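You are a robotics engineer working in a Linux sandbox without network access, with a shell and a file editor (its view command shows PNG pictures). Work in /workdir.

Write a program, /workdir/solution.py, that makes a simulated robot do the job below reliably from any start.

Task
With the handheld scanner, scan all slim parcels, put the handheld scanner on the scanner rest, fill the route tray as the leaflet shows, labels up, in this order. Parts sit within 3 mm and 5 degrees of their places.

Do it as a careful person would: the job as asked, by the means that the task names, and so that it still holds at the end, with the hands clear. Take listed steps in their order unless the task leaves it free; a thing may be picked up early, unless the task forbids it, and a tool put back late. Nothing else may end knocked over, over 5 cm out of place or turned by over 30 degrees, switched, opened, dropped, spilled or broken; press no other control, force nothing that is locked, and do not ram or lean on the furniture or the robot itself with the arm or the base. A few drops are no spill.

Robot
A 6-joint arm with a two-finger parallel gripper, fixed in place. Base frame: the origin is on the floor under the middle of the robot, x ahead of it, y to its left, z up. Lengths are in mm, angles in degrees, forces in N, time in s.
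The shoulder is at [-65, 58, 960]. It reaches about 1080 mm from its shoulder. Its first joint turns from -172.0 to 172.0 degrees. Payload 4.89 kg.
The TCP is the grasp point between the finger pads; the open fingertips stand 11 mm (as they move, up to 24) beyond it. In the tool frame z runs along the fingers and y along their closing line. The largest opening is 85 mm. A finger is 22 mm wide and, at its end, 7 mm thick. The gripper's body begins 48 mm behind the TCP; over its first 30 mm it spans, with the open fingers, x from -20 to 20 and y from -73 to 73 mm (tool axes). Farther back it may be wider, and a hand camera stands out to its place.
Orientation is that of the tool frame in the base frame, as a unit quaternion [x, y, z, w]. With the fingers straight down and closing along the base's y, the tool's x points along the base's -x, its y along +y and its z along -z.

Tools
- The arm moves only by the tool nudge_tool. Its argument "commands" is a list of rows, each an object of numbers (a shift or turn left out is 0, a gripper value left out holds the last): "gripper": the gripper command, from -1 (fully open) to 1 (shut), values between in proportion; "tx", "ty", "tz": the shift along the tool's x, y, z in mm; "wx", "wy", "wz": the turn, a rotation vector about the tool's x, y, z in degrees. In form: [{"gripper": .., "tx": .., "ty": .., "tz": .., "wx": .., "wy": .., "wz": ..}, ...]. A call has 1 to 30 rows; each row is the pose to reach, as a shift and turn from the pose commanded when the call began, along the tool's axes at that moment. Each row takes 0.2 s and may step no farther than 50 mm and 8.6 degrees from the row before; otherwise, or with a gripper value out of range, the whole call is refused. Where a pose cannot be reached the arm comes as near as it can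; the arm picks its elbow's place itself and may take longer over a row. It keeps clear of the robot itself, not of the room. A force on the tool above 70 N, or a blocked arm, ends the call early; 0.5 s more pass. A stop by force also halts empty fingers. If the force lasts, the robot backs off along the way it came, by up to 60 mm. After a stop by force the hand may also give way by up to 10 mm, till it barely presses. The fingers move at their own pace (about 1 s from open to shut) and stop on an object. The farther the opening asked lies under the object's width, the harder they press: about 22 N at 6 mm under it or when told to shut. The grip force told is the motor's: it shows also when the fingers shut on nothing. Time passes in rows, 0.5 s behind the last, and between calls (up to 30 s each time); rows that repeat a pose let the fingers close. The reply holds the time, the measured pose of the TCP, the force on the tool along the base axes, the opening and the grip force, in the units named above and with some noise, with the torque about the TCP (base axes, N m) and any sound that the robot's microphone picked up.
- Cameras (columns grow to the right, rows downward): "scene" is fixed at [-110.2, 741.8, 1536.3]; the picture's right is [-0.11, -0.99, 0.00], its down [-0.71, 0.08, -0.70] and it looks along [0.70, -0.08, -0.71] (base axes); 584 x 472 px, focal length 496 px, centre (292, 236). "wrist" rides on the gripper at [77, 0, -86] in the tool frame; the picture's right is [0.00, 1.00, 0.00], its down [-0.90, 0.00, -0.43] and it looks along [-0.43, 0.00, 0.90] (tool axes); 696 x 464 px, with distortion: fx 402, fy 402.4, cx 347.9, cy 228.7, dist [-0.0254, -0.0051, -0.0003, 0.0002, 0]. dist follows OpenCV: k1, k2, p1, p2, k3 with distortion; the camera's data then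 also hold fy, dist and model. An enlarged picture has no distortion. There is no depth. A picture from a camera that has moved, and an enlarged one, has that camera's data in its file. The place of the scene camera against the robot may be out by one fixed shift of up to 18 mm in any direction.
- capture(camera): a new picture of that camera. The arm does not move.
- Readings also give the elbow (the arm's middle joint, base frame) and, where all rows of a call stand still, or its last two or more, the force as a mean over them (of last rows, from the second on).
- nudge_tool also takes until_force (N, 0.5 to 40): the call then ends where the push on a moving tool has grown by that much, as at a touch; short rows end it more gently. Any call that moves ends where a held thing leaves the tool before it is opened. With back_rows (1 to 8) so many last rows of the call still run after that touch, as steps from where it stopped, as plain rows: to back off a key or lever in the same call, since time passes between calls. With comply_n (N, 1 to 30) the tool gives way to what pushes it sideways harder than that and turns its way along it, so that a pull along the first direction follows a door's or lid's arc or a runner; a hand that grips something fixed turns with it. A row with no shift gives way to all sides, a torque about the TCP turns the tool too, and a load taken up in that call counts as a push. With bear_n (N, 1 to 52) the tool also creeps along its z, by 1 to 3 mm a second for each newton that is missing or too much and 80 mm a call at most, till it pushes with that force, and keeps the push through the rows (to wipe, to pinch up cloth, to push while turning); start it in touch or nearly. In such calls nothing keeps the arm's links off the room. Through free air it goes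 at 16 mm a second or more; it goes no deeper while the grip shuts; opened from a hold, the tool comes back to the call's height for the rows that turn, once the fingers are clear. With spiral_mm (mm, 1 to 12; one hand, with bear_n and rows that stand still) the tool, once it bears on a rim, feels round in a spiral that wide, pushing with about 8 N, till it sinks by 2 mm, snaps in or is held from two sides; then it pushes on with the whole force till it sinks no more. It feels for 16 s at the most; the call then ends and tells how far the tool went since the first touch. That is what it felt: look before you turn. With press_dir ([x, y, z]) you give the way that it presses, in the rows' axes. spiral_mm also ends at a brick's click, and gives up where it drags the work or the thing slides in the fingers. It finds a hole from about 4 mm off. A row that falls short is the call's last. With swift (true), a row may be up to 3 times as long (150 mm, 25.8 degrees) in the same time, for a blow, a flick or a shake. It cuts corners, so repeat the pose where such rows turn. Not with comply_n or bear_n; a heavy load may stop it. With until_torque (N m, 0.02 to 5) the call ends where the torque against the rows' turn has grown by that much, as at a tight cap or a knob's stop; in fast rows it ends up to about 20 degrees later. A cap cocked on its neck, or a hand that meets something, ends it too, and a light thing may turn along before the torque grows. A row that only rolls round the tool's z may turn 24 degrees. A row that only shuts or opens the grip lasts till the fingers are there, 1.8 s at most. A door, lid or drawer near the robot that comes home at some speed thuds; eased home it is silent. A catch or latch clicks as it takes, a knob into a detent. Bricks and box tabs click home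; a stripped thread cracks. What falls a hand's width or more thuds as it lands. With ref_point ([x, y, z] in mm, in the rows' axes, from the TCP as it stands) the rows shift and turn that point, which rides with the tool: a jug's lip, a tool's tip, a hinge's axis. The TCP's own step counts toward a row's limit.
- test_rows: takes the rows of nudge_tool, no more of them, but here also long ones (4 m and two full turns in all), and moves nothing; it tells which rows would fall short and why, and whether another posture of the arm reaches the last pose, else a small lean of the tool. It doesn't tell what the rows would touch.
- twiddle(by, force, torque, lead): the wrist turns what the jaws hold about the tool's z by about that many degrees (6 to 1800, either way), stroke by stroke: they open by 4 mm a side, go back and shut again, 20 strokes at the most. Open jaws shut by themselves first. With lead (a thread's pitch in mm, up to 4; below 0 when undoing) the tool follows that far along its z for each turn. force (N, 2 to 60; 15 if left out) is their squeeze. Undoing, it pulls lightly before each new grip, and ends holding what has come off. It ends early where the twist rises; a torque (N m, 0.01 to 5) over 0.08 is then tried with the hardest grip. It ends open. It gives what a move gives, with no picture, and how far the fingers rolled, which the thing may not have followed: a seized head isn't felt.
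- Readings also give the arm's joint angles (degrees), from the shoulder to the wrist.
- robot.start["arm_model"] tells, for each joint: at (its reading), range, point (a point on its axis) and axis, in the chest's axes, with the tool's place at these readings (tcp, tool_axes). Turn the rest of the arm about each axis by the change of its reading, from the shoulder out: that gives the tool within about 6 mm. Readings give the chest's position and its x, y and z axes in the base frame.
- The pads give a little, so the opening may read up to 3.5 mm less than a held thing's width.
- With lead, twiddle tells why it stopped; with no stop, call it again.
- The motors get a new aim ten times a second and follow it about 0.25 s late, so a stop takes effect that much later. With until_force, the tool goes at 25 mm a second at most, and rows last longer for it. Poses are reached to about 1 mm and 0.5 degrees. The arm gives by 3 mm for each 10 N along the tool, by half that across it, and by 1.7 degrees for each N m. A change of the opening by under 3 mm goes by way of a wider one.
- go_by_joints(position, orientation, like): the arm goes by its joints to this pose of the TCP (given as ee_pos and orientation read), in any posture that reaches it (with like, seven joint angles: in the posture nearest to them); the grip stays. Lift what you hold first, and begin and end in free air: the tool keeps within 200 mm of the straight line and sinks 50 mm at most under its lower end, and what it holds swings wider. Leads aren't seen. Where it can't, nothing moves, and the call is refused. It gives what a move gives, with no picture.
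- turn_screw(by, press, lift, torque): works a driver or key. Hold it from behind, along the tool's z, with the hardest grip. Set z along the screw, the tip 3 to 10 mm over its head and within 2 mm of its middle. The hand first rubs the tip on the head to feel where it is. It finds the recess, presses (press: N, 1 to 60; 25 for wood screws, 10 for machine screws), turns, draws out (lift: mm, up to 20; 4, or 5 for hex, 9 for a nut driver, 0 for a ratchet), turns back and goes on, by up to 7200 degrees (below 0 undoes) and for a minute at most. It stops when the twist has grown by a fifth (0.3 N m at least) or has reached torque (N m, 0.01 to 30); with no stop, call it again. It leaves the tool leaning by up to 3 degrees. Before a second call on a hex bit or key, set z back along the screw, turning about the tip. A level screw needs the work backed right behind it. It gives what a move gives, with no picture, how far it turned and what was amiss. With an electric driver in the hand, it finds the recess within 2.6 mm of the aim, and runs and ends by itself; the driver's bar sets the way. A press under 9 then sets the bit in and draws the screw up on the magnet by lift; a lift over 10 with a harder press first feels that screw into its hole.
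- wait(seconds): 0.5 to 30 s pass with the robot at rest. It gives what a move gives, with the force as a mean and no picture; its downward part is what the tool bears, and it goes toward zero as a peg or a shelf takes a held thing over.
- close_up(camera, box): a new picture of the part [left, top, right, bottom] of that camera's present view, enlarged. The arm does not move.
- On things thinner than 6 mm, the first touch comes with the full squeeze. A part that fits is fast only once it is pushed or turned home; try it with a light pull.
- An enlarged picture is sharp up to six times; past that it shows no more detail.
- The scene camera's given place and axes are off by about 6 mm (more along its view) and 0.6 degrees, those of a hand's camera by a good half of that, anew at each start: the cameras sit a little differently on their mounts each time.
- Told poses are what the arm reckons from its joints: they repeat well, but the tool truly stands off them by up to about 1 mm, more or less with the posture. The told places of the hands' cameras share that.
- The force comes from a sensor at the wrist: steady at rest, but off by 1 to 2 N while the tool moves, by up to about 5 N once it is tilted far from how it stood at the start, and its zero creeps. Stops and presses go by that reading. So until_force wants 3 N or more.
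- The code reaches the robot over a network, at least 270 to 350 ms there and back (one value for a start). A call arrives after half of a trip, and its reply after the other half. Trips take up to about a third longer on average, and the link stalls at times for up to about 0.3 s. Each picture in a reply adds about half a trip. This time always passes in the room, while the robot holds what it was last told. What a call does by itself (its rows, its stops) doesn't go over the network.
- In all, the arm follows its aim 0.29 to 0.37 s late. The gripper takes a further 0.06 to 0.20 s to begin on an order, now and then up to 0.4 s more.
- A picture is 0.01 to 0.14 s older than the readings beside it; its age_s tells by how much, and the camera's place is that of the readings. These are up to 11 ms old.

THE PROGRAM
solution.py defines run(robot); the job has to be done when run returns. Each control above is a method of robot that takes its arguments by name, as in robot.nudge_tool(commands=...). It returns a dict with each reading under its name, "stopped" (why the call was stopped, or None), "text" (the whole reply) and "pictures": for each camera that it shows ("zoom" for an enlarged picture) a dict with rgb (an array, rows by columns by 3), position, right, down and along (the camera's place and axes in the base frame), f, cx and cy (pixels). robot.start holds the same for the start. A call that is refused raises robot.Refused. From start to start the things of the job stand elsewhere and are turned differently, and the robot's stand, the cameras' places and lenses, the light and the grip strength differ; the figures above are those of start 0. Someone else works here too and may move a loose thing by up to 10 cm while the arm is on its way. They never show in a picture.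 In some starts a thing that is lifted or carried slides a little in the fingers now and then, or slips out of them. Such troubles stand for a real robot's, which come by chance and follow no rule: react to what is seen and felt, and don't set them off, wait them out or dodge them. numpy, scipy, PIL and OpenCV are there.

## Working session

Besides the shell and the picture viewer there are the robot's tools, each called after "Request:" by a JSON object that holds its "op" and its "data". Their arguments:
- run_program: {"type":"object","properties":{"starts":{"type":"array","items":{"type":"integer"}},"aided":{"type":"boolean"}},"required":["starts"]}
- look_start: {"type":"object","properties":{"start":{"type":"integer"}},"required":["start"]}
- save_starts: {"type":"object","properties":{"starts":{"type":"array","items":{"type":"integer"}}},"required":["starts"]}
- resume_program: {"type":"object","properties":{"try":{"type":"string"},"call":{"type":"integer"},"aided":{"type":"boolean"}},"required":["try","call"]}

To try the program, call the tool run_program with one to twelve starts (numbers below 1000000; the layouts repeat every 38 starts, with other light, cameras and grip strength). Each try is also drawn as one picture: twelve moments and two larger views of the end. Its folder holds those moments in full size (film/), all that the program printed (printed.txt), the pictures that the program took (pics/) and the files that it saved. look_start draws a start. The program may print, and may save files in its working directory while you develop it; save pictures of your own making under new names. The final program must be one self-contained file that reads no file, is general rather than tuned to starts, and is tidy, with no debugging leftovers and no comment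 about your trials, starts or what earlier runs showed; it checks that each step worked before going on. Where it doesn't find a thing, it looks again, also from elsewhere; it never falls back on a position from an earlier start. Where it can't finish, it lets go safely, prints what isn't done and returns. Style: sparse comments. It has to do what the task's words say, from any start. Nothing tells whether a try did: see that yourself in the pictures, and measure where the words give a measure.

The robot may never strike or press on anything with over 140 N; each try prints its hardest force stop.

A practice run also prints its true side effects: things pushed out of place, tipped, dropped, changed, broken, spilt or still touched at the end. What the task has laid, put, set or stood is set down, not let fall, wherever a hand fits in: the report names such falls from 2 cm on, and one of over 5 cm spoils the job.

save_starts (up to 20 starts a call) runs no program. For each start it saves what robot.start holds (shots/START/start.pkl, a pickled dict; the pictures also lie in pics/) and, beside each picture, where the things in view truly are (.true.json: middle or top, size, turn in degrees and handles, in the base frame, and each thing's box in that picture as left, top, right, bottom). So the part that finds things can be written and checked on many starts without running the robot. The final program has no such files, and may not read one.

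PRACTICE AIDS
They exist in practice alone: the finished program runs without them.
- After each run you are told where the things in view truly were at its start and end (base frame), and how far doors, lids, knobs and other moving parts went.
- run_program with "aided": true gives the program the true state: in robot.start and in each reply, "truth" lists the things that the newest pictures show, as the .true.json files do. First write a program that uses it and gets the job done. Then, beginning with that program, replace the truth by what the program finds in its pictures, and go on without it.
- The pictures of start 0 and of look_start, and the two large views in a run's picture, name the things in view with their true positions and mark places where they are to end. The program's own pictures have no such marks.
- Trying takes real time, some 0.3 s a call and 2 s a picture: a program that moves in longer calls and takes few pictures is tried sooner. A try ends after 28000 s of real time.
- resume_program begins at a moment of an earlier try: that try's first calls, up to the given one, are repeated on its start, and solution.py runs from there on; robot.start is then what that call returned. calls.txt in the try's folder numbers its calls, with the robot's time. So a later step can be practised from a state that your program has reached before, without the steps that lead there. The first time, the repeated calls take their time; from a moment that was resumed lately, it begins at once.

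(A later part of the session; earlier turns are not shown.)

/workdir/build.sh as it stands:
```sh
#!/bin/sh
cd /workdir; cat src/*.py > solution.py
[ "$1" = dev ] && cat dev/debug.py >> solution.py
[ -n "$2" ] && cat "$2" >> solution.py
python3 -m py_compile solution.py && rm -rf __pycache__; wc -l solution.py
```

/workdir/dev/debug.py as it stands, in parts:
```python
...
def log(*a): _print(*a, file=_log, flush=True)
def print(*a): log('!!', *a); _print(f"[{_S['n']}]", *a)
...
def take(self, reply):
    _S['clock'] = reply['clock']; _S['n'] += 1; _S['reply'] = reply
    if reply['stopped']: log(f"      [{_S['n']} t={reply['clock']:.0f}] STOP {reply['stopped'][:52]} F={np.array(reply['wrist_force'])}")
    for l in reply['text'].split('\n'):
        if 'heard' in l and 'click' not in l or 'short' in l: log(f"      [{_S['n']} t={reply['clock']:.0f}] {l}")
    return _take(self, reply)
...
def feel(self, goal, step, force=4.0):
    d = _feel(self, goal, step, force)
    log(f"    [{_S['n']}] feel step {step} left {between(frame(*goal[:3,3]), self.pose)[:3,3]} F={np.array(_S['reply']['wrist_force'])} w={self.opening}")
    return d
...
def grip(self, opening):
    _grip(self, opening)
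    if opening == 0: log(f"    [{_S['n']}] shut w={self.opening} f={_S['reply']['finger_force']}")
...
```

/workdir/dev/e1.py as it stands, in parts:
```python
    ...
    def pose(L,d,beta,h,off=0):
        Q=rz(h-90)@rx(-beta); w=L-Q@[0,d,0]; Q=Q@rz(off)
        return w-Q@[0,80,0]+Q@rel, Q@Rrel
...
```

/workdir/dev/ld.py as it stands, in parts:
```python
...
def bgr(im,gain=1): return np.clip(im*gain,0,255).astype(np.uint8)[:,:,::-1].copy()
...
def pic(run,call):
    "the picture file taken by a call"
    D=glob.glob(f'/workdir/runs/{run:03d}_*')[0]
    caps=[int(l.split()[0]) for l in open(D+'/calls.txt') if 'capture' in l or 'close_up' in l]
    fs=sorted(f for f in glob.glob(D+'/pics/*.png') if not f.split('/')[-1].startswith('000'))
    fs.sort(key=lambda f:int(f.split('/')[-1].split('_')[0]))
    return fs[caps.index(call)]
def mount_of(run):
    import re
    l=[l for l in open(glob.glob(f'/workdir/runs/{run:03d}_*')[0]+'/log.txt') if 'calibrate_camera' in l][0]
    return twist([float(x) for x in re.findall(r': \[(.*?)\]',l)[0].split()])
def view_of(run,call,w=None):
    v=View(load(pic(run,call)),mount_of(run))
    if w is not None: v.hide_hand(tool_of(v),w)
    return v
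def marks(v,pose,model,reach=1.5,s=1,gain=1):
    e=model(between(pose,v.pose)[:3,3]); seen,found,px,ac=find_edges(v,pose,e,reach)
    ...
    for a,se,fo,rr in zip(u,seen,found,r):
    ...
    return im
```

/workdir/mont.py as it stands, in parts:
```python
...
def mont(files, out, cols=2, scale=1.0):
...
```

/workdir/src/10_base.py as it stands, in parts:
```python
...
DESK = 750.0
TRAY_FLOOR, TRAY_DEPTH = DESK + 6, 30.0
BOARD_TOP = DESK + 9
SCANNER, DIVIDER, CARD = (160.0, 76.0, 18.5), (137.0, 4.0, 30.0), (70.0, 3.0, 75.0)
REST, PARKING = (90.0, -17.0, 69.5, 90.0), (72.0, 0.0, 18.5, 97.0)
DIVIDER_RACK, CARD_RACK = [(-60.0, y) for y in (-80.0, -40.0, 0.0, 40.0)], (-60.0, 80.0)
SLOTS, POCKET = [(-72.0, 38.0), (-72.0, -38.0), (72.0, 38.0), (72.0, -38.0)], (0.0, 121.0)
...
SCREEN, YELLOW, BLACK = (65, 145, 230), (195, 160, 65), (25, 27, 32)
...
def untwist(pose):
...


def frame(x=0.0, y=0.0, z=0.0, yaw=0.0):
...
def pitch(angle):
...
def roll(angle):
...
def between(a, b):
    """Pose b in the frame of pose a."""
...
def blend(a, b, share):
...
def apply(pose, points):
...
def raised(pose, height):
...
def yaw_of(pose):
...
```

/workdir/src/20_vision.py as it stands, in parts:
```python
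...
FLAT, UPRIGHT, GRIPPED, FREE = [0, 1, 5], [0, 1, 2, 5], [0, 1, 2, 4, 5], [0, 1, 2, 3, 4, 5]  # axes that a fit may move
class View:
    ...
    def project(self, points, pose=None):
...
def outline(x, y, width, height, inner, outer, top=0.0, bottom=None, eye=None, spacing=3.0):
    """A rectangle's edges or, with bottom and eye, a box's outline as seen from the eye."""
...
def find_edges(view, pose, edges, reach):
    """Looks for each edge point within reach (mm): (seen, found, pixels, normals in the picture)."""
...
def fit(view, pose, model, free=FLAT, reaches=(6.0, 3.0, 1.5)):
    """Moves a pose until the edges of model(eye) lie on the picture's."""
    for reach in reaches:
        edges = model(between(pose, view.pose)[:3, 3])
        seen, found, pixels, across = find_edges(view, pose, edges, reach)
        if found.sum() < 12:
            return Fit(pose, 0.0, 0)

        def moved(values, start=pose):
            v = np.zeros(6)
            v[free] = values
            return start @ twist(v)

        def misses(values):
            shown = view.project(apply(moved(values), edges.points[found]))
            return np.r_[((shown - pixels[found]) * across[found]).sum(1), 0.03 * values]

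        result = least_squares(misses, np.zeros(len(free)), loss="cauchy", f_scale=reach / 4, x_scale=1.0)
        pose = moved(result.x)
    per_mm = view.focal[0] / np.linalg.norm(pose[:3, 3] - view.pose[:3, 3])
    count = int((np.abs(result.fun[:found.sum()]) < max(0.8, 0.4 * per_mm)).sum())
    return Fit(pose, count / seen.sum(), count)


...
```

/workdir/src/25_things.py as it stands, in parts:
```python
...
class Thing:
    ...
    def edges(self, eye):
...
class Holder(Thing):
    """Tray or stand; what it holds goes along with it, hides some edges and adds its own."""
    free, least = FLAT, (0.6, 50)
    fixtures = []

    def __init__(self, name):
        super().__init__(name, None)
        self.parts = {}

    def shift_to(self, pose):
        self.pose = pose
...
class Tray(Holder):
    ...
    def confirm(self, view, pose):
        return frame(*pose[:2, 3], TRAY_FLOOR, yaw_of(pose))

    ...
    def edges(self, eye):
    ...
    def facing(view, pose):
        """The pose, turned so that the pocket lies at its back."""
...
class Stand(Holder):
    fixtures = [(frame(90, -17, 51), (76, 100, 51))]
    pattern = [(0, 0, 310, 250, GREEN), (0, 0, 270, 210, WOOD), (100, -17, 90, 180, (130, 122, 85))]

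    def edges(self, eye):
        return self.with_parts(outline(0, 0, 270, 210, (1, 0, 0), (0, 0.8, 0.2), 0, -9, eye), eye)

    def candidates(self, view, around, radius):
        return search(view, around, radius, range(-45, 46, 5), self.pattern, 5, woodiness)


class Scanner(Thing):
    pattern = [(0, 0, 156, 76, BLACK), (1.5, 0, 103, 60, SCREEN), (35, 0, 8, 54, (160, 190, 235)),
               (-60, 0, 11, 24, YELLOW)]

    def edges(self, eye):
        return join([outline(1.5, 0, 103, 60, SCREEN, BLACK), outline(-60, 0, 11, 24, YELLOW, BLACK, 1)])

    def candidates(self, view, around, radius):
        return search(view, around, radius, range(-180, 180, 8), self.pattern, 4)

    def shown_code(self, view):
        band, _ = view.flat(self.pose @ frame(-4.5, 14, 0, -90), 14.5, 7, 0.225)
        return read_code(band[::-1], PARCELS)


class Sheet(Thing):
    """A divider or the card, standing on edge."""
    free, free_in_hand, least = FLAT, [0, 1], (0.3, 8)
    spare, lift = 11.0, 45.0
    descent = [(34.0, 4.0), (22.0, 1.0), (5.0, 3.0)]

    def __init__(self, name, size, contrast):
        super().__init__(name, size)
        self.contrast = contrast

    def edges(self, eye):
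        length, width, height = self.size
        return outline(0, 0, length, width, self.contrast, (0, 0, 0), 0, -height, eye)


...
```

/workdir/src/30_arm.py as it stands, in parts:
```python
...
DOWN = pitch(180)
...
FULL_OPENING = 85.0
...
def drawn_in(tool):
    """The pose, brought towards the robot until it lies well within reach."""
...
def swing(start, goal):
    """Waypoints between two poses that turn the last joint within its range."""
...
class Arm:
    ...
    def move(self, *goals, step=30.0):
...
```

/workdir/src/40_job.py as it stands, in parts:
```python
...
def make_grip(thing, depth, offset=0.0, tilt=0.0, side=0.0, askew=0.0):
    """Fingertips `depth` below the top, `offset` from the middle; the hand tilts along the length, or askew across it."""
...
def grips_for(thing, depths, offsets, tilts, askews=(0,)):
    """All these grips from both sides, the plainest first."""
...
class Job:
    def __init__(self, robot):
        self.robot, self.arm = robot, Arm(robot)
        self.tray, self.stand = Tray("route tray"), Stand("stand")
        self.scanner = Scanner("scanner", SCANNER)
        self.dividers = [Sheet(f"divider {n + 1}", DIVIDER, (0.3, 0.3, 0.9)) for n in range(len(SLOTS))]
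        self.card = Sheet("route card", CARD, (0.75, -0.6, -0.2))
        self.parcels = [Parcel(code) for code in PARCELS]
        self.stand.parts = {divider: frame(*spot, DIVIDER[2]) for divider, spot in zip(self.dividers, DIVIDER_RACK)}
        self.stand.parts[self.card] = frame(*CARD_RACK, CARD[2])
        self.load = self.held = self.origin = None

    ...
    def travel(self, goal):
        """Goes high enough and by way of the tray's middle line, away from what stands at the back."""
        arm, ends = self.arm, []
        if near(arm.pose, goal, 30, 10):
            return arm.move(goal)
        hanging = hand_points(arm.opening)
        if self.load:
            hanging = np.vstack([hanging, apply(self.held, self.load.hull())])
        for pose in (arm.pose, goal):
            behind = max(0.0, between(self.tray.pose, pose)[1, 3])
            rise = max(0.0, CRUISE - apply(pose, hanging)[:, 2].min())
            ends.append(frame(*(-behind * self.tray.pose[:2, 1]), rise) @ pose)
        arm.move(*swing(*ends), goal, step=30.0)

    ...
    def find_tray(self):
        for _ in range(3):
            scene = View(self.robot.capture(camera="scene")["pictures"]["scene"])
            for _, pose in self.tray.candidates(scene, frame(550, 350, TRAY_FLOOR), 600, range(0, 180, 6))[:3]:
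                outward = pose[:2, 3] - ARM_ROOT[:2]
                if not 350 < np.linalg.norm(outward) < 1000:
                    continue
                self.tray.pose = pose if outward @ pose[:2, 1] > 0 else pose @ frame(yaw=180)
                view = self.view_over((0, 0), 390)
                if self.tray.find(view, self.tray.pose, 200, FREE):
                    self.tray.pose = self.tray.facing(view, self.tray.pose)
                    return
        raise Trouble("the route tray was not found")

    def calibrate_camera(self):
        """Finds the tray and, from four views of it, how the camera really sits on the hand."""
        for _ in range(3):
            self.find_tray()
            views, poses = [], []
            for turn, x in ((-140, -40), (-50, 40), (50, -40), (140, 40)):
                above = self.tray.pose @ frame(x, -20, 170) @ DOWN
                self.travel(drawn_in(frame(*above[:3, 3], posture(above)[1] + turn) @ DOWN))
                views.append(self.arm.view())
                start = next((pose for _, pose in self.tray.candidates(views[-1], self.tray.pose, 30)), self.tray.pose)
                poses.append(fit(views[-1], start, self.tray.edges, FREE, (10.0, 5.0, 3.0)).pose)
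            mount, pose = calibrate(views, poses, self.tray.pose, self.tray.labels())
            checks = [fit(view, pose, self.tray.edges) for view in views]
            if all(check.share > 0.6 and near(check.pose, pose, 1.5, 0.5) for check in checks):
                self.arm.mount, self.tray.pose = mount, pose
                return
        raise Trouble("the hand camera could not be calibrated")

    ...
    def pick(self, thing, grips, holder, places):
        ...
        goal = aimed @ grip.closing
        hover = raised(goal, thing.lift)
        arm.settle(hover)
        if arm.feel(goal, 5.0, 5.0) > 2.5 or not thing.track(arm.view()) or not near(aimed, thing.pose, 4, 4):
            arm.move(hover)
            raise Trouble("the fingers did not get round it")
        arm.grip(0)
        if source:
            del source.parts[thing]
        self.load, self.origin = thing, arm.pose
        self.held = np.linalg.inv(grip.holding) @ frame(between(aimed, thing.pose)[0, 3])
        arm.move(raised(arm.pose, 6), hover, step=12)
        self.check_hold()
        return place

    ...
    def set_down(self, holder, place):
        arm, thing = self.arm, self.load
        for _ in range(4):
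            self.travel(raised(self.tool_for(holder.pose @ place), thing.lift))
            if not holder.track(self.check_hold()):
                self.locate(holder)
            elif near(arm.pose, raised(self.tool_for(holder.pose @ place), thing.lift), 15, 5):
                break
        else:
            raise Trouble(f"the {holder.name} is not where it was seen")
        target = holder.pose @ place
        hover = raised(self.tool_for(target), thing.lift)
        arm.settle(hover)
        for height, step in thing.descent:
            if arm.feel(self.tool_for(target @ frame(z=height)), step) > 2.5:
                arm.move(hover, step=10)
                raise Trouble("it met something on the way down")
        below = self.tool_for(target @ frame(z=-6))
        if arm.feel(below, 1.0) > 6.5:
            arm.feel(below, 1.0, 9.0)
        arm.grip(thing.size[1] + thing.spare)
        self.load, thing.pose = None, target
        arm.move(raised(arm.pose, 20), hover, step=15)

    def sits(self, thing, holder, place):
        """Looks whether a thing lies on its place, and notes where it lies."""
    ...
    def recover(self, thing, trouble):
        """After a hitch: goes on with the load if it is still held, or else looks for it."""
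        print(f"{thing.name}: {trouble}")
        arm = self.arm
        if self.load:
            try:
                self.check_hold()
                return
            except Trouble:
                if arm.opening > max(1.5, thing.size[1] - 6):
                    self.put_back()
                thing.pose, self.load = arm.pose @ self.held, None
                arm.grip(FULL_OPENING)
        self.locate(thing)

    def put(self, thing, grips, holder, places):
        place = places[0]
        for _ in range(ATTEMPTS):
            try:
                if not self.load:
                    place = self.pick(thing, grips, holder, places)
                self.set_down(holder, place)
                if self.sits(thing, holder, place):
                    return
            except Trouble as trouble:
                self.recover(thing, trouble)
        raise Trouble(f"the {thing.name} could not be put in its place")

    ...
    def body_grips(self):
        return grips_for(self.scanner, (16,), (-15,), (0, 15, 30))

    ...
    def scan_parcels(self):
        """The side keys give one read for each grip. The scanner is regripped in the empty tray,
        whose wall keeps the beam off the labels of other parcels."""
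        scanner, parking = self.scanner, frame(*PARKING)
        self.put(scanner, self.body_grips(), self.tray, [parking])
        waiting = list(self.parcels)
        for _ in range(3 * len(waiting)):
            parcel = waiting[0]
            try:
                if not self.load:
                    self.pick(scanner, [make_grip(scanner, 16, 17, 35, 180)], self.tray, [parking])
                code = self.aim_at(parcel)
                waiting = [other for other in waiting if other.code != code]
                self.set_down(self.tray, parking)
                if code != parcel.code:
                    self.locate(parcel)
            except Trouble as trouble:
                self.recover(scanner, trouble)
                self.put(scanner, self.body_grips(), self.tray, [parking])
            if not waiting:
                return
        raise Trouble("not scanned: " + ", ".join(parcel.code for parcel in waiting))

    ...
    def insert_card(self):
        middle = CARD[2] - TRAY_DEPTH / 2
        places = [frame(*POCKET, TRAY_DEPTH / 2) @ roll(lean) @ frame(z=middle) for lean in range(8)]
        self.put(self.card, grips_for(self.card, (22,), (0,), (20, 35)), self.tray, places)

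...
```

View /workdir/tmp/a.png

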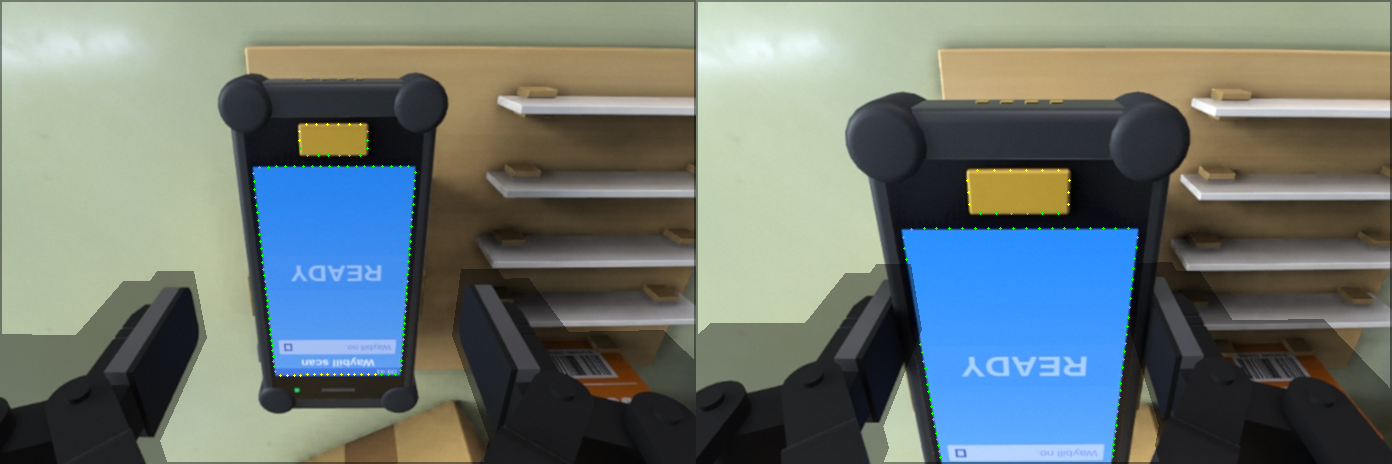

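```bash
cd /workdir; python3 - <<'EOF'
def sub(p,pairs):
    s=open(p).read()
    for a,b in pairs:
        assert a in s,a
        s=s.replace(a,b)
    open(p,'w').write(s)
sub('src/10_base.py',[("(160.0, 76.0, 18.5)","(160.0, 76.0, 19.5)"),("(90.0, -17.0, 69.5, 90.0), (72.0, 0.0, 18.5, 97.0)","(90.0, -17.0, 70.5, 90.0), (72.0, 0.0, 19.5, 97.0)")])
sub('src/25_things.py',[("(1.5, 0, 103, 60, SCREEN), (35, 0, 8, 54","(2.6, 0, 103, 60, SCREEN), (36, 0, 8, 54"),("(-60, 0, 11, 24, YELLOW)]","(-59, 0, 11, 24, YELLOW)]"),
("outline(1.5, 0, 103, 60, SCREEN, BLACK), outline(-60, 0, 11, 24, YELLOW, BLACK, 1)","outline(2.6, 0, 102.6, 59.4, SCREEN, BLACK), outline(-59, 0, 11.3, 24, YELLOW, BLACK, 1.5)"),
("frame(-4.5, 14, 0, -90)","frame(-3, 14, 0, -90)"),
("descent = [(34.0, 4.0), (22.0, 1.0), (5.0, 3.0)]","descent = [(34.0, 4.0), (22.0, 1.0)]")])
sub('src/40_job.py',[("grips_for(self.scanner, (16,), (-15,), (0, 15, 30))","grips_for(self.scanner, (17,), (-14,), (0, 15, 30))"),("make_grip(scanner, 16, 17, 35, 180)","make_grip(scanner, 17, 18.5, 35, 180)"),
("""        if arm.feel(below, 1.0) > 6.5:
            arm.feel(below, 1.0, 9.0)
""","""        if arm.feel(below, 2.0, 6.0) > 7.5:
            arm.feel(below, 2.0, 10.0)
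"""),
("""            ends.append(frame(*(-behind * self.tray.pose[:2, 1]), rise) @ pose)
        arm.move(*swing(*ends), goal, step=30.0)""","""            above.append(raised(pose, rise))
            ends.append(frame(*(-behind * self.tray.pose[:2, 1])) @ above[-1])
        arm.move(drawn_in(above[0]), *swing(*ends), drawn_in(above[1]), goal)"""),
("arm, ends = self.arm, []","arm, above, ends = self.arm, [], []"),
("""        middle = CARD[2] - TRAY_DEPTH / 2
        places = [frame(*POCKET, TRAY_DEPTH / 2) @ roll(lean) @ frame(z=middle) for lean in range(8)]""",
"""        mouth = TRAY_DEPTH - 4
        places = [frame(*POCKET, mouth) @ roll(lean) @ frame(z=CARD[2] - mouth) for lean in range(8)]"""),
("""                thing.pose, self.load = arm.pose @ self.held, None
                arm.grip(FULL_OPENING)
""","""                thing.pose, self.load = arm.pose @ self.held, None
                arm.grip(FULL_OPENING)
                if isinstance(thing, Sheet):
                    self.source[0].parts[thing] = self.source[1]
"""),
("""            del source.parts[thing]
""","""            self.source = source, source.parts.pop(thing)
"""),
("""                if self.sits(thing, holder, place):""","""                if self.sits(thing, holder, frame(*places[0][:3, 3], yaw_of(place))):"""),
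("for turn, x in ((-140, -40), (-50, 40), (50, -40), (140, 40)):\n                above = self.tray.pose @ frame(x, -20, 170) @ DOWN",
 "for turn, x, height in ((-140, -40, 190), (-50, 40, 110), (50, -40, 190), (140, 40, 110)):\n                above = self.tray.pose @ frame(x, -20, height) @ DOWN"),
])
sub('dev/debug.py',[("""F={np.array(reply['wrist_force'])}")
    for l""","""F={np.array(reply['wrist_force'])} at {np.array(reply['ee_pos'])} w={reply['width']}")
    for l""")])
EOF
cat > dev/noscan.py <<'EOF'
Job.scan_parcels = lambda self: None
Job.return_scanner = lambda self: None
ATTEMPTS = 3
EOF
./build.sh dev dev/noscan.py
```

```text
1031 solution.py
```

Request:
{"op": "run_program", "data": {"starts": [2,0], "aided": true}}

```text
start 2: the program ran to its end; ended at 340 s after 147 calls; force stops 0; side effects: none; picture: runs/019_start2/film.png
truly, at the start (base frame, mm): handheld scanner middle [889.0, 64.0, 820.0], turned -47.0 degrees; scanner rest top [889.0, 64.0, 810.0], turned -47.0 degrees; slim parcel middle [386.0, 566.0, 783.0], turned -46.0 degrees; slim parcel middle [415.0, 794.0, 780.0], turned -51.0 degrees; slim parcel middle [450.0, 623.0, 785.0], turned 129.0 degrees; slim parcel middle [285.0, 681.0, 781.0], turned -52.0 degrees; slim parcel middle [515.0, 680.0, 782.0], turned -47.0 degrees; slim parcel middle [350.0, 737.0, 784.0], turned 134.0 degrees; white divider middle [740.0, 130.0, 774.0], turned -47.0 degrees; white divider middle [769.0, 158.0, 774.0], turned -47.0 degrees; white divider middle [798.0, 185.0, 774.0], turned -47.0 degrees; white divider middle [827.0, 213.0, 774.0], turned -47.0 degrees; orange route card middle [856.0, 240.0, 796.0], turned -47.0 degrees; grey inbound tray middle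 [400.0, 680.0, 756.0], turned -49.0 degrees
truly, at the end (base frame, mm): handheld scanner middle [889.0, 64.0, 820.0], turned -47.0 degrees; scanner rest top [889.0, 64.0, 810.0], turned -47.0 degrees; slim parcel middle [386.0, 566.0, 783.0], turned -46.0 degrees; slim parcel middle [415.0, 794.0, 780.0], turned -51.0 degrees; slim parcel middle [450.0, 623.0, 785.0], turned 129.0 degrees; slim parcel middle [285.0, 681.0, 781.0], turned -52.0 degrees; slim parcel middle [515.0, 680.0, 782.0], turned -47.0 degrees; slim parcel middle [350.0, 737.0, 784.0], turned 134.0 degrees; white divider middle [607.0, 517.0, 771.0], turned -49.0 degrees; white divider middle [550.0, 467.0, 771.0], turned -49.0 degrees; white divider middle [702.0, 410.0, 771.0], turned -49.0 degrees; white divider middle [827.0, 213.0, 774.0], turned -47.0 degrees; orange route card middle [856.0, 240.0, 796.0], turned -47.0 degrees; front scan key middle [846.0, 23.0, 829.0], slid to -0.0 (shut 0.0, open 1.0); left scan key middle [872.0, 99.0, 820.0], slid to -0.0 (shut 0.0, open 1.0); wooden parts stand middle [839.0, 142.0, 780.0], turned -47.0 degrees
truly, parts that move: front scan key slides from 0 (shut) to 1 (open) mm: -0 at the start, -0 to -0 on the way, -0 at the end; left scan key slides from 0 (shut) to 1 (open) mm: -0 at the start, -0 to -0 on the way, -0 at the end
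[101] divider 4: it is not where it was seen
[123] divider 4: it is not where it was seen
[145] divider 4: it is not where it was seen
[147] Stopped: the divider 4 could not be put in its place. Not done: insert the dividers; insert the route card; put the parcels in the tray.

start 0: the program ran to its end; ended at 332 s after 147 calls; force stops 0; side effects: none; picture: runs/019_start0/film.png
truly, at the start (base frame, mm): handheld scanner middle [883.0, 237.0, 820.0], turned -42.0 degrees; scanner rest top [883.0, 237.0, 810.0], turned -42.0 degrees; slim parcel middle [386.0, 708.0, 783.0], turned -46.0 degrees; slim parcel middle [415.0, 936.0, 780.0], turned -51.0 degrees; slim parcel middle [450.0, 765.0, 785.0], turned 129.0 degrees; slim parcel middle [285.0, 822.0, 781.0], turned -52.0 degrees; slim parcel middle [515.0, 821.0, 782.0], turned -47.0 degrees; slim parcel middle [350.0, 879.0, 784.0], turned 134.0 degrees; white divider middle [729.0, 291.0, 774.0], turned -42.0 degrees; white divider middle [756.0, 320.0, 774.0], turned -42.0 degrees; white divider middle [783.0, 350.0, 774.0], turned -42.0 degrees; white divider middle [810.0, 380.0, 774.0], turned -42.0 degrees; orange route card middle [836.0, 410.0, 796.0], turned -42.0 degrees
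truly, at the end (base frame, mm): handheld scanner middle [883.0, 237.0, 820.0], turned -42.0 degrees; scanner rest top [883.0, 237.0, 810.0], turned -42.0 degrees; slim parcel middle [386.0, 708.0, 783.0], turned -46.0 degrees; slim parcel middle [415.0, 936.0, 780.0], turned -51.0 degrees; slim parcel middle [450.0, 765.0, 785.0], turned 129.0 degrees; slim parcel middle [285.0, 822.0, 781.0], turned -52.0 degrees; slim parcel middle [515.0, 821.0, 782.0], turned -47.0 degrees; slim parcel middle [350.0, 879.0, 784.0], turned 134.0 degrees; white divider middle [607.0, 659.0, 771.0], turned -49.0 degrees; white divider middle [550.0, 608.0, 771.0], turned -49.0 degrees; white divider middle [701.0, 551.0, 771.0], turned -48.0 degrees; white divider middle [810.0, 380.0, 774.0], turned -42.0 degrees; orange route card middle [836.0, 410.0, 796.0], turned -42.0 degrees; front scan key middle [844.0, 193.0, 829.0], slid to -0.0 (shut 0.0, open 1.0); left scan key middle [863.0, 271.0, 820.0], slid to -0.0 (shut 0.0, open 1.0); wooden parts stand middle [828.0, 310.0, 780.0], turned -42.0 degrees
truly, parts that move: front scan key slides from 0 (shut) to 1 (open) mm: -0 at the start, -0 to -0 on the way, -0 at the end; left scan key slides from 0 (shut) to 1 (open) mm: -0 at the start, -0 to -0 on the way, -0 at the end
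[101] divider 4: it is not where it was seen
[123] divider 4: it is not where it was seen
[145] divider 4: it is not where it was seen
[147] Stopped: the divider 4 could not be put in its place. Not done: insert the dividers; insert the route card; put the parcels in the tray.
```

```bash
cd /workdir; grep -E "calibrate|sits" runs/019*/log.txt | cut -c1-170;  sed -n '/choose: divider 4/,$p' runs/019_start2/log.txt| cut -c1-170 | head -4;  sed -n '/choose: divider 4/,$p' runs/019_start0/log.txt| cut -c1-170 | head -4; cat > dev/t.py <<'EOF'
exec(open('dev/ld.py').read())
import re
def parts(st,n=0):
    dv=[Sheet('d',DIVIDER,(.3,.3,.9)) for _ in range(4)]
    for d,p in list(zip(dv,DIVIDER_RACK))[n:]: st.parts[d]=frame(*p,30)
    cd=Sheet('c',CARD,(.75,-.6,-.2)); st.parts[cd]=frame(*CARD_RACK,75)
st=Stand('s'); parts(st,3)
ims=[]
for run,call,P in (('019_start2',81,frame(839.2,141.8,759,-46.45)),('019_start0',81,frame(828,310,759,-42))):
    caps=[int(l.split()[0]) for l in open(f'runs/{run}/calls.txt') if 'capture' in l]
    call=min(c for c in caps if c>=call)
    v=view_of(run,call,15); r=fit(v,P,st.edges); print(call,r.share,r.count)
    ims.append(marks(v,r.pose,st.edges))
mont(ims,'tmp/a.png',2,1)
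EOF
sed -i "s#D=glob.glob(f'/workdir/runs/{run:03d}_\*')\[0\]#D=rdir(run)#; s#glob.glob(f'/workdir/runs/{run:03d}_\*')\[0\]+'/log.txt'#rdir(run)+'/log.txt'#" dev/ld.py; cat >> dev/ld.py <<'EOF'
def rdir(run): return f'/workdir/runs/{run}' if isinstance(run,str) else glob.glob(f'/workdir/runs/{run:03d}_*')[0]
EOF
python3 dev/t.py
```

```text
runs/019_start0/log.txt:  [13 t=34] calibrate_camera: [ 0.4  -0.3   3.01  0.16  0.18  0.27] tray [625.26 578.11 756.   -48.76]
runs/019_start0/log.txt:  [40 t=96] sits: divider 1 True [ 0.04  0.22  0.    0.    0.   -0.04]
runs/019_start0/log.txt:  [60 t=135] sits: divider 2 True [ 0.75 -0.12  0.    0.    0.   -0.01]
runs/019_start0/log.txt:  [80 t=173] sits: divider 3 True [-0.49 -0.24  0.    0.   -0.    0.23]
runs/019_start2/log.txt:  [13 t=34] calibrate_camera: [ 5.73  0.81 -6.58 -0.28  0.39  0.22] tray [625.16 437.79 756.   -48.48]
runs/019_start2/log.txt:  [40 t=96] sits: divider 1 True [ 0.17  0.63  0.    0.    0.   -0.04]
runs/019_start2/log.txt:  [60 t=136] sits: divider 2 True [-0.19  0.37  0.    0.    0.   -0.09]
runs/019_start2/log.txt:  [80 t=176] sits: divider 3 True [-0.64  0.55  0.    0.   -0.    0.  ]
  [80 t=176] choose: divider 4 grip [-44.02   0.    11.33] z [ 0.57 -0.   -0.82] x 0.8 place [ 72. -38.  30.   0.   0.   0.]
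    [84] track stand FAIL d=[ 1.1  -0.55  0.    0.   -0.   -0.05] share=0.50 n=120 at [840.04 140.89 759.   -46.45]
    [86] track stand ok d=[ 0.04  0.06  0.    0.    0.   -2.84] share=0.88 n=285 at [839.76 142.08 759.   -46.37]
  [86 t=193] choose: divider 4 grip [-44.02   0.    11.33] z [ 0.57 -0.   -0.82] x 0.8 place [ 72. -38.  30.   0.   0.   0.]
  [80 t=173] choose: divider 4 grip [-44.02   0.    11.33] z [ 0.57 -0.   -0.82] x 0.8 place [ 72. -38.  30.   0.   0.   0.]
    [84] track stand FAIL d=[ 1.26 -0.49  0.    0.    0.    0.07] share=0.55 n=131 at [827.62 307.74 759.   -41.95]
    [86] track stand FAIL d=[17.38 -9.77  0.    0.   -0.   -7.18] share=0.00 n=0 at [1007.64   79.29  759.   -100.92]
    [86] track stand FAIL d=[-9.01  9.25  0.    0.   -0.   10.03] share=0.00 n=0 at [1076.63  196.82  759.    -53.71]
84 0.5082644628099173 123
84 0.5523012552301255 132
```

View /workdir/tmp/a.png

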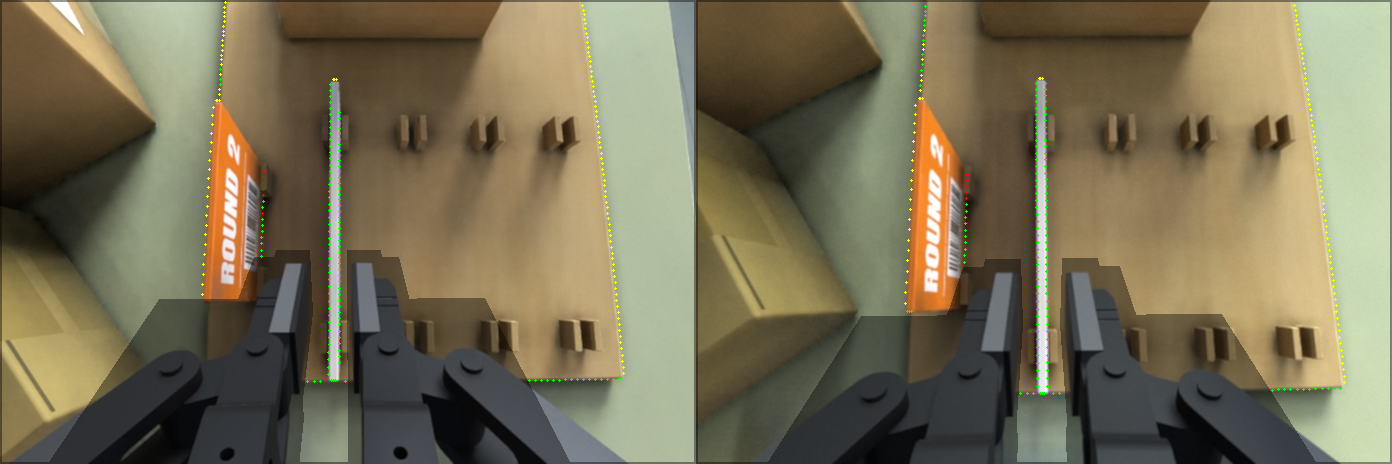

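```bash
cd /workdir; cat > dev/t.py <<'EOF'
exec(open('dev/ld.py').read())
import re
def stand(n):
    st=Stand('s'); dv=[Sheet('d',DIVIDER,(.3,.3,.9)) for _ in range(4)]
    for d,p in list(zip(dv,DIVIDER_RACK))[n:]: st.parts[d]=frame(*p,30)
    cd=Sheet('c',CARD,(.75,-.6,-.2)); st.parts[cd]=frame(*CARD_RACK,75); return st
for run,P in (('019_start2',frame(839.4,141.8,759,-46.45)),('019_start0',frame(827.2,308.5,759,-41.95))):
    L=open(f'runs/{run}/log.txt').read().split('\n'); n=0; obs=[]
    for l in L:
        if 'sits' in l: n+=1
        m=re.match(r'\s+\[(\d+)\] track stand .*share=(\S+)',l)
        if m and float(m[2])>.45 and int(m[1])<90: obs.append((int(m[1]),n))
    S=[]
    for c,n in obs:
        v=view_of(run,c,15 if c not in(18,86) else 85); st=stand(n); eye=between(P,v.pose)[:3,3]
        e=st.edges(eye); Q=fit(v,P,st.edges).pose; S.append((v,e,*find_edges(v,Q,e,2.0),between(P,Q)))
    def res(x,show=False):
        out=[]
        for k,(v,e,se,f,px,ac,_) in enumerate(S):
            pts=e.points.copy(); N=e.normals
            board=(abs(abs(pts[:,0])-135)<.01)|(abs(abs(pts[:,1])-105)<.01)
            top=pts[:,2]>-1
            pts[board]+=N[board]*(x[0],x[1],0); pts[board&top,2]+=x[2]; pts[board&~top,2]+=x[3]
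            dv=~board&(pts[:,1]<60); pts[dv&(pts[:,2]>20),2]+=x[4]; pts[dv]+=N[dv]*(x[5],x[6],0)+(x[7],x[8],0)
            Q=P@frame(x[9+3*k],x[10+3*k],0,x[11+3*k])
            r=((v.project(apply(Q,pts))-px)*ac).sum(1); out.append(r[f])
        return np.concatenate(out+[.1*x,.5*x[9:]])
    r=least_squares(res,np.zeros(9+3*len(S)),loss='cauchy',f_scale=.5); print(obs); print('board dx dy ztop zbot | div z len thick x y',r.x[:9],np.median(abs(r.fun))); print(r.x[9:].reshape(-1,3).T)
EOF
python3 dev/t.py
```

```text
[(19, 0), (22, 0), (43, 1), (63, 2), (84, 3), (86, 3), (89, 3)]
board dx dy ztop zbot | div z len thick x y [-0.2  -0.2  -0.98 -0.73 -0.52 -0.05 -0.06  0.14  0.09] 0.16117252369078577
[[-0.49 -0.83 -0.39 -0.37  0.65 -0.39  0.76]
 [ 0.25  0.13  0.39  0.25 -0.16  0.44 -0.24]
 [ 0.07  0.02  0.03  0.01  0.05  0.07  0.08]]
[(19, 0), (22, 0), (43, 1), (63, 2), (84, 3), (86, 3), (89, 3)]
board dx dy ztop zbot | div z len thick x y [ 0.17  0.17 -2.01  1.82 -0.19 -0.03  0.02  0.19  0.13] 0.18585884750313572
[[-1.21 -0.85 -0.63 -0.7   0.54 -1.17  0.63]
 [ 0.54  0.3   0.31  0.04 -0.31  0.54 -0.31]
 [-0.04 -0.12 -0.1  -0.09  0.08 -0.01  0.08]]
```

```bash
cd /workdir; cat >> dev/sub.py <<'EOF'
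def sub(p,pairs):
    s=open(p).read()
    for a,b in pairs:
        assert a in s,a
        s=s.replace(a,b)
    open(p,'w').write(s)
EOF
python3 - <<'EOF'
exec(open('dev/sub.py').read())
sub('src/10_base.py',[("BOARD_TOP = DESK + 9","BOARD_TOP = DESK + 8"),("(90.0, -17.0, 70.5, 90.0)","(90.0, -17.0, 71.5, 90.0)")])
sub('src/20_vision.py',[("max(0.8, 0.4 * per_mm)","max(1.0, 0.55 * per_mm)")])
sub('src/25_things.py',[("free, least = FLAT, (0.6, 50)","least = (0.55, 50)"),("frame(*pose[:2, 3], TRAY_FLOOR, yaw_of(pose))","frame(*pose[:3, 3], yaw_of(pose))"),("(0, 0.8, 0.2), 0, -9, eye)","(0, 0.8, 0.2), 0, -8, eye)"),
("frame(90, -17, 51), (76, 100, 51)","frame(90, -17, 52), (76, 100, 52)")])
sub('src/40_job.py',[("frame(*spot, DIVIDER[2]) for divider","frame(*spot, DIVIDER[2] + 0.7) for divider"),("frame(*CARD_RACK, CARD[2])","frame(*CARD_RACK, CARD[2] + 0.7)"),
("""                    self.tray.pose = self.tray.facing(view, self.tray.pose)
""","""                    pose = self.tray.facing(view, self.tray.pose)
                    self.tray.pose = raised(pose, TRAY_FLOOR - pose[2, 3])
""")])
EOF
./build.sh dev dev/noscan.py
```

```text
1032 solution.py
```

Request:
{"op": "run_program", "data": {"starts": [2,0], "aided": true}}

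```text
start 2: the program ran to its end; ended at 268 s after 128 calls; force stops 0; side effects: route divider is still touched; picture: runs/020_start2/film.png
truly, at the start (base frame, mm): handheld scanner middle [889.0, 64.0, 820.0], turned -47.0 degrees; scanner rest top [889.0, 64.0, 810.0], turned -47.0 degrees; slim parcel middle [386.0, 566.0, 783.0], turned -46.0 degrees; slim parcel middle [415.0, 794.0, 780.0], turned -51.0 degrees; slim parcel middle [450.0, 623.0, 785.0], turned 129.0 degrees; slim parcel middle [285.0, 681.0, 781.0], turned -52.0 degrees; slim parcel middle [515.0, 680.0, 782.0], turned -47.0 degrees; slim parcel middle [350.0, 737.0, 784.0], turned 134.0 degrees; white divider middle [740.0, 130.0, 774.0], turned -47.0 degrees; white divider middle [769.0, 158.0, 774.0], turned -47.0 degrees; white divider middle [798.0, 185.0, 774.0], turned -47.0 degrees; white divider middle [827.0, 213.0, 774.0], turned -47.0 degrees; orange route card middle [856.0, 240.0, 796.0], turned -47.0 degrees; grey inbound tray middle [400.0, 680.0, 756.0], turned -49.0 degrees
truly, at the end (base frame, mm): handheld scanner middle [889.0, 64.0, 820.0], turned -46.0 degrees; scanner rest top [889.0, 64.0, 810.0], turned -46.0 degrees; slim parcel middle [386.0, 566.0, 783.0], turned -46.0 degrees; slim parcel middle [415.0, 794.0, 780.0], turned -51.0 degrees; slim parcel middle [450.0, 623.0, 785.0], turned 129.0 degrees; slim parcel middle [285.0, 681.0, 781.0], turned -52.0 degrees; slim parcel middle [515.0, 680.0, 782.0], turned -47.0 degrees; slim parcel middle [350.0, 737.0, 784.0], turned 134.0 degrees; white divider middle [607.0, 517.0, 771.0], turned -48.0 degrees; white divider middle [550.0, 467.0, 771.0], turned -48.0 degrees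; white divider middle [702.0, 409.0, 771.0], turned -49.0 degrees; white divider middle [645.0, 360.0, 816.0], turned -49.0 degrees; orange route card middle [856.0, 240.0, 796.0], turned -46.0 degrees; blue route tray middle [630.0, 441.0, 768.0], turned -49.0 degrees; long parcel middle [915.0, 444.0, 787.0], turned -7.0 degrees; wooden parts stand middle [839.0, 141.0, 780.0], turned -46.0 degrees
truly, parts that move: front scan key slides from 0 (shut) to 1 (open) mm: -0 at the start, -0 to -0 on the way, -0 at the end; left scan key slides from 0 (shut) to 1 (open) mm: -0 at the start, -0 to -0 on the way, -0 at the end
[119] divider 4: it met something on the way down
[127] divider 4: it met something on the way down
[128] Stopped: the divider 4 could not be put in its place. Not done: insert the dividers; insert the route card; put the parcels in the tray.

start 0: the program ran to its end; ended at 329 s after 161 calls; force stops 0; side effects: none; picture: runs/020_start0/film.png
truly, at the start (base frame, mm): handheld scanner middle [883.0, 237.0, 820.0], turned -42.0 degrees; scanner rest top [883.0, 237.0, 810.0], turned -42.0 degrees; slim parcel middle [386.0, 708.0, 783.0], turned -46.0 degrees; slim parcel middle [415.0, 936.0, 780.0], turned -51.0 degrees; slim parcel middle [450.0, 765.0, 785.0], turned 129.0 degrees; slim parcel middle [285.0, 822.0, 781.0], turned -52.0 degrees; slim parcel middle [515.0, 821.0, 782.0], turned -47.0 degrees; slim parcel middle [350.0, 879.0, 784.0], turned 134.0 degrees; white divider middle [729.0, 291.0, 774.0], turned -42.0 degrees; white divider middle [756.0, 320.0, 774.0], turned -42.0 degrees; white divider middle [783.0, 350.0, 774.0], turned -42.0 degrees; white divider middle [810.0, 380.0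, 774.0], turned -42.0 degrees; orange route card middle [836.0, 410.0, 796.0], turned -42.0 degrees
truly, at the end (base frame, mm): handheld scanner middle [883.0, 237.0, 820.0], turned -42.0 degrees; scanner rest top [883.0, 237.0, 810.0], turned -42.0 degrees; slim parcel middle [386.0, 708.0, 783.0], turned -46.0 degrees; slim parcel middle [415.0, 936.0, 780.0], turned -51.0 degrees; slim parcel middle [450.0, 765.0, 785.0], turned 129.0 degrees; slim parcel middle [285.0, 822.0, 781.0], turned -52.0 degrees; slim parcel middle [515.0, 821.0, 782.0], turned -47.0 degrees; slim parcel middle [350.0, 879.0, 784.0], turned 134.0 degrees; white divider middle [607.0, 658.0, 771.0], turned -49.0 degrees; white divider middle [550.0, 608.0, 771.0], turned -49.0 degrees; white divider middle [701.0, 551.0, 771.0], turned -49.0 degrees; white divider middle [645.0, 500.0, 771.0], turned -49.0 degrees; orange route card middle [715.0, 658.0, 799.0], turned -49.0 degrees; blue route tray middle [630.0, 583.0, 768.0], turned -49.0 degrees; long parcel middle [915.0, 585.0, 787.0], turned -7.0 degrees; route leaflet middle [697.0, 938.0, 883.0], turned -51.0 degrees
truly, parts that move: front scan key slides from 0 (shut) to 1 (open) mm: -0 at the start, -0 to -0 on the way, -0 at the end; left scan key slides from 0 (shut) to 1 (open) mm: -0 at the start, -0 to -0 on the way, -0 at the end
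[161] Stopped: the route card could not be put in its place. Not done: insert the route card; put the parcels in the tray.
```

```bash
cd /workdir; grep -E "calibrate|sits" runs/020_start2/log.txt | cut -c1-170;  sed -n '/choose: divider 4/,$p' runs/020_start2/log.txt| grep -v "stand FAIL" | cut -c1-170 | head -42;  sed -n '/choose: route card/,$p' runs/020_start0/log.txt| cut -c1-170 | head -24
```

```text
  [13 t=34] calibrate_camera: [ 5.78  0.93 -6.61 -0.26  0.37  0.27] tray [625.22 437.73 756.   -48.54]
  [40 t=96] sits: divider 1 True [-0.28  0.28 -0.07  0.    0.    0.19]
  [60 t=136] sits: divider 2 True [-0.05  0.04 -0.08  0.    0.    0.2 ]
  [80 t=176] sits: divider 3 True [-0.15  0.6  -0.32  0.   -0.    0.  ]
  [101 t=221] sits: divider 4 False [ 1.98 -0.82  0.    0.   -0.   -0.06]
  [80 t=176] choose: divider 4 grip [-44.02   0.    11.33] z [ 0.57 -0.   -0.82] x 0.8 place [ 72. -38.  30.   0.   0.   0.]
    [84] track stand ok d=[ 0.94 -0.72 -0.15  0.   -0.    0.07] share=0.98 n=235 at [839.41 141.03 757.65 -46.4 ]
    [84] track divider 4 ok d=[ 0.02  0.06  0.    0.   -0.   -0.02] share=1.00 n=94 at [827.05 212.09 788.35 -46.42]
    [87] feel step 5.0 left [-1.    0.21  0.32] F=[-1.1 -0.4 -0.2] w=14.8
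    [88] track divider 4 ok d=[ 0.58  0.1   0.    0.   -0.    0.07] share=1.00 n=94 at [827.52 211.75 788.35 -46.36]
    [89] shut w=4.0 f=21.2
    [91] track divider 4 ok d=[-1.92  0.42 -0.   -0.   -0.   -0.  ] share=1.00 n=56 at [827.19 211.8  832.94 -46.45]
    [93] track divider 4 ok d=[ 0.01 -0.06  0.    0.   -0.    0.  ] share=1.00 n=56 at [645.36 359.07 831.58 -48.8 ]
    [93] track route tray ok d=[ 0.49 -0.18 -0.93  0.   -0.    0.01] share=0.95 n=292 at [625.47 437.59 755.23 -48.6 ]
    [96] feel step 4.0 left [0.32 0.27 0.44] F=[-0.7 -0.5 -0.4] w=4.0
    [97] feel step 1.0 left [-0.28 -0.03 -0.36] F=[-0.9 -0.7 -0.6] w=4.0
      [98 t=217] STOP stopped in row 14: the force on the tool changed by  F=[-0.3 -0.4 -0.4] at [615.9 390.6 796.9] w=4.0
    [98] feel step 2.0 left [-0.18  0.37  6.34] F=[-0.3 -0.4 -0.4] w=4.0
    [101] track divider 4 ok d=[ 1.97 -0.94  0.    0.   -0.   -0.05] share=1.00 n=94 at [645.18 356.35 785.23 -48.64]
    [101] track route tray ok d=[-0.01 -0.13 -0.    0.   -0.    0.01] share=1.00 n=300 at [625.36 437.51 755.23 -48.59]
  [101 t=221] sits: divider 4 False [ 1.98 -0.82  0.    0.   -0.   -0.06]
  [101 t=221] choose: divider 4 grip [ 8.36  0.   11.73] z [-0.34  0.   -0.94] x -0.9 place [ 72. -38.  30.   0.   0.   0.]
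    [105] track route tray ok d=[-0.6   0.46  0.8   0.   -0.   -0.02] share=0.96 n=430 at [625.31 438.26 756.03 -48.61]
    [105] track divider 4 ok d=[-0.23 -0.05  0.    0.   -0.    0.05] share=1.00 n=94 at [644.92 357.23 786.03 -48.62]
    [108] feel step 5.0 left [ 0.26  0.24 -0.06] F=[0.2 0.1 0.8] w=14.8
    [109] track divider 4 ok d=[ 0.08  0.22  0.    0.   -0.   -0.03] share=0.86 n=76 at [645.14 357.32 786.03 -48.65]
    [110] shut w=4.0 f=20.6
    [112] track divider 4 ok d=[ 0.18 -0.53  0.    0.    0.    0.  ] share=0.79 n=31 at [644.79 357.4  831.14 -48.73]
    [114] track divider 4 ok d=[ 0.7   0.06  0.   -0.   -0.    0.  ] share=0.92 n=35 at [645.32 359.22 831.25 -48.74]
    [114] track route tray ok d=[-0.2   0.22 -0.44  0.   -0.    0.06] share=0.95 n=354 at [625.35 438.55 755.58 -48.55]
    [117] feel step 4.0 left [-0.77  0.   -0.61] F=[0.7 0.4 1. ] w=4.0
      [118 t=253] STOP stopped in row 7: the force on the tool changed by a F=[0.2 0.3 0.6] at [649.  354.3 827.1] w=4.0
    [118] feel step 1.0 left [-0.77  0.1   7.79] F=[0.2 0.3 0.6] w=4.0
!! divider 4: it met something on the way down
    [120] track divider 4 ok d=[-0.06 -0.05  0.   -0.   -0.    0.  ] share=0.82 n=31 at [645.59 359.9  831.05 -48.53]
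    [122] track divider 4 ok d=[-0.65 -0.01  0.   -0.    0.   -0.  ] share=0.85 n=33 at [644.05 359.66 831.12 -48.54]
    [122] track route tray ok d=[ 0.04 -0.05  0.16  0.   -0.    0.04] share=0.96 n=352 at [625.34 438.49 755.75 -48.52]
    [125] feel step 4.0 left [0.27 0.44 0.12] F=[0.7 0.  0.3] w=4.0
      [126 t=265] STOP stopped in row 11: the force on the tool changed by  F=[ 1.1 -0.2  1. ] at [650.2 353.4 824.6] w=4.0
    [126] feel step 1.0 left [-0.13 -0.26  5.12] F=[ 1.1 -0.2  1. ] w=4.0
!! divider 4: it met something on the way down
    [128] track divider 4 ok d=[ 0.48  0.03  0.    0.   -0.   -0.  ] share=0.92 n=36 at [644.98 359.6  830.96 -48.57]
!! Stopped: the divider 4 could not be put in its place. Not done: insert the dividers; insert the route card; put the parcels in the tray.
  [99 t=213] choose: route card grip [-8.35  0.    4.7 ] z [ 0.34 -0.   -0.94] x 0.9 place [  0.   115.88  74.73   6.     0.     0.  ]
    [102] track stand ok d=[-0.54  0.09 -0.13  0.    0.    0.06] share=1.00 n=188 at [827.07 308.37 757.04 -41.88]
    [102] track route card ok d=[ 0.29 -0.07  0.    0.    0.    0.32] share=1.00 n=48 at [835.98 407.74 832.74 -41.56]
    [105] feel step 5.0 left [-0.23 -0.08  0.36] F=[ 0.4 -0.5  1.3] w=14.4
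    [106] track route card ok d=[-0.2  -0.    0.    0.    0.   -0.58] share=0.85 n=41 at [835.83 407.87 832.74 -42.14]
    [107] shut w=2.8 f=16.4
    [109] track route card ok d=[ 0.66 -0.33  0.    0.    0.    0.  ] share=0.93 n=14 at [835.01 407.89 877.76 -41.48]
    [111] track route card ok d=[ 0.11  0.41  0.   -0.    0.    0.  ] share=0.94 n=15 at [713.18 653.9  875.12 -48.78]
    [111] track route tray ok d=[-0.04  0.25  1.12  0.   -0.    0.11] share=0.92 n=386 at [625.79 577.75 755.64 -48.67]
    [114] feel step 4.0 left [-0.33  0.06 -0.15] F=[ 0.3 -0.6  1.2] w=2.4
    [115] feel step 1.0 left [ 0.63 -0.37  0.08] F=[ 0.9 -0.5  0.9] w=2.4
      [116 t=248] STOP stopped in row 11: the force on the tool changed by  F=[1.6 0.  0.4] at [706.4 660.1 842.8] w=2.4
    [116] feel step 2.0 left [-0.57 -0.91 13.73] F=[1.6 0.  0.4] w=2.4
      [117 t=250] STOP stopped in row 7: the force on the tool changed by a F=[2.5 0.9 1.1] at [706.7 660.8 839.5] w=2.8
    [117] feel step 2.0 left [-0.27 -0.21 10.43] F=[2.5 0.9 1.1] w=2.8
    [120] track route card ok d=[-0.32  1.1   0.   -0.   -0.   -0.03] share=0.90 n=43 at [713.42 655.24 830.49 -48.71]
    [120] track route tray ok d=[-0.08  0.06  0.37  0.   -0.    0.01] share=0.92 n=362 at [625.78 577.85 756.01 -48.67]
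  [120 t=254] sits: route card False [-0.23 -4.08 -0.52  6.    0.   -0.04]
  [120 t=254] choose: route card grip [8.35 0.   4.7 ] z [-0.34  0.   -0.94] x -0.9 place [  0.   117.58  74.88   4.     0.     0.  ]
    [124] track route tray ok d=[-0.51  0.21  0.55  0.   -0.    0.  ] share=0.85 n=368 at [625.61 578.37 756.56 -48.66]
    [124] track route card ok d=[-0.59 -0.13  0.   -0.    0.    0.11] share=0.90 n=43 at [712.75 656.12 831.02 -48.6 ]
    [127] feel step 5.0 left [-0.91  0.46  0.5 ] F=[-0.3  0.7 -0.9] w=14.0
    [128] track route card ok d=[ 0.2   0.29 -0.   -0.   -0.   -0.24] share=0.92 n=44 at [713.11 656.16 831.05 -48.83]
    [129] shut w=2.8 f=17.1
```

```bash
cd /workdir; cat > dev/exp.py <<'EOF'
def run(robot):
    job = Job(robot); job.find_tray(); arm = job.arm
    T = job.tray.pose
    g = T @ frame(72, -38, 110) @ DOWN @ pitch(20)
    job.travel(g)
    def meas(r):
        P = np.eye(4); P[:3,:3] = Rotation.from_quat(r['orientation']).as_matrix(); P[:3,3] = r['ee_pos']; return P
    C = meas(robot.wait(seconds=2))
    def go(goal, step, hold, **o):
        nonlocal C
        n = int(np.ceil(np.linalg.norm(goal[:3,3]-C[:3,3])/step))
        ps = [blend(C, goal, (k+1)/n) for k in range(n)] + [goal]*hold
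        rows = [dict(zip(("tx","ty","tz","wx","wy","wz"), untwist(between(C,p)).tolist())) for p in ps]
        r = robot.nudge_tool(commands=rows, **o); C = goal
        e = lambda r: np.r_[(meas(r)[:3,3]-C[:3,3]), untwist(between(C, meas(r)))[3:]]
        log(step, hold, o, e(r), e(robot.wait(seconds=0.5))[:3], e(robot.wait(seconds=1))[:3])
    for hold in (0, 2):
        for dz, step in ((-11, 4), (-12, 1), (-25, 2), (48, 15)):
            go(raised(C, dz), step, hold, **({'until_force': 4} if dz < 0 else {}))
        for d in ((1,0,0),(-1,0,0),(0,1,0),(0,-1,0),(-100,100,40),(100,-100,-40)):
            go(frame(*d) @ C, 30, hold)
EOF
./build.sh dev dev/exp.py; cat > dev/t.py <<'EOF'
exec(open('dev/ld.py').read())
ims=[]
for c in (112,114,120,122,128):
    v=view_of('020_start2',c); ims.append(cv2.resize(bgr(v.rgb)[50:110,325:385],None,fx=4,fy=4,interpolation=cv2.INTER_CUBIC))
mont(ims,'tmp/a.png',5,1)
EOF
python3 dev/t.py
```

```text
1050 solution.py
```

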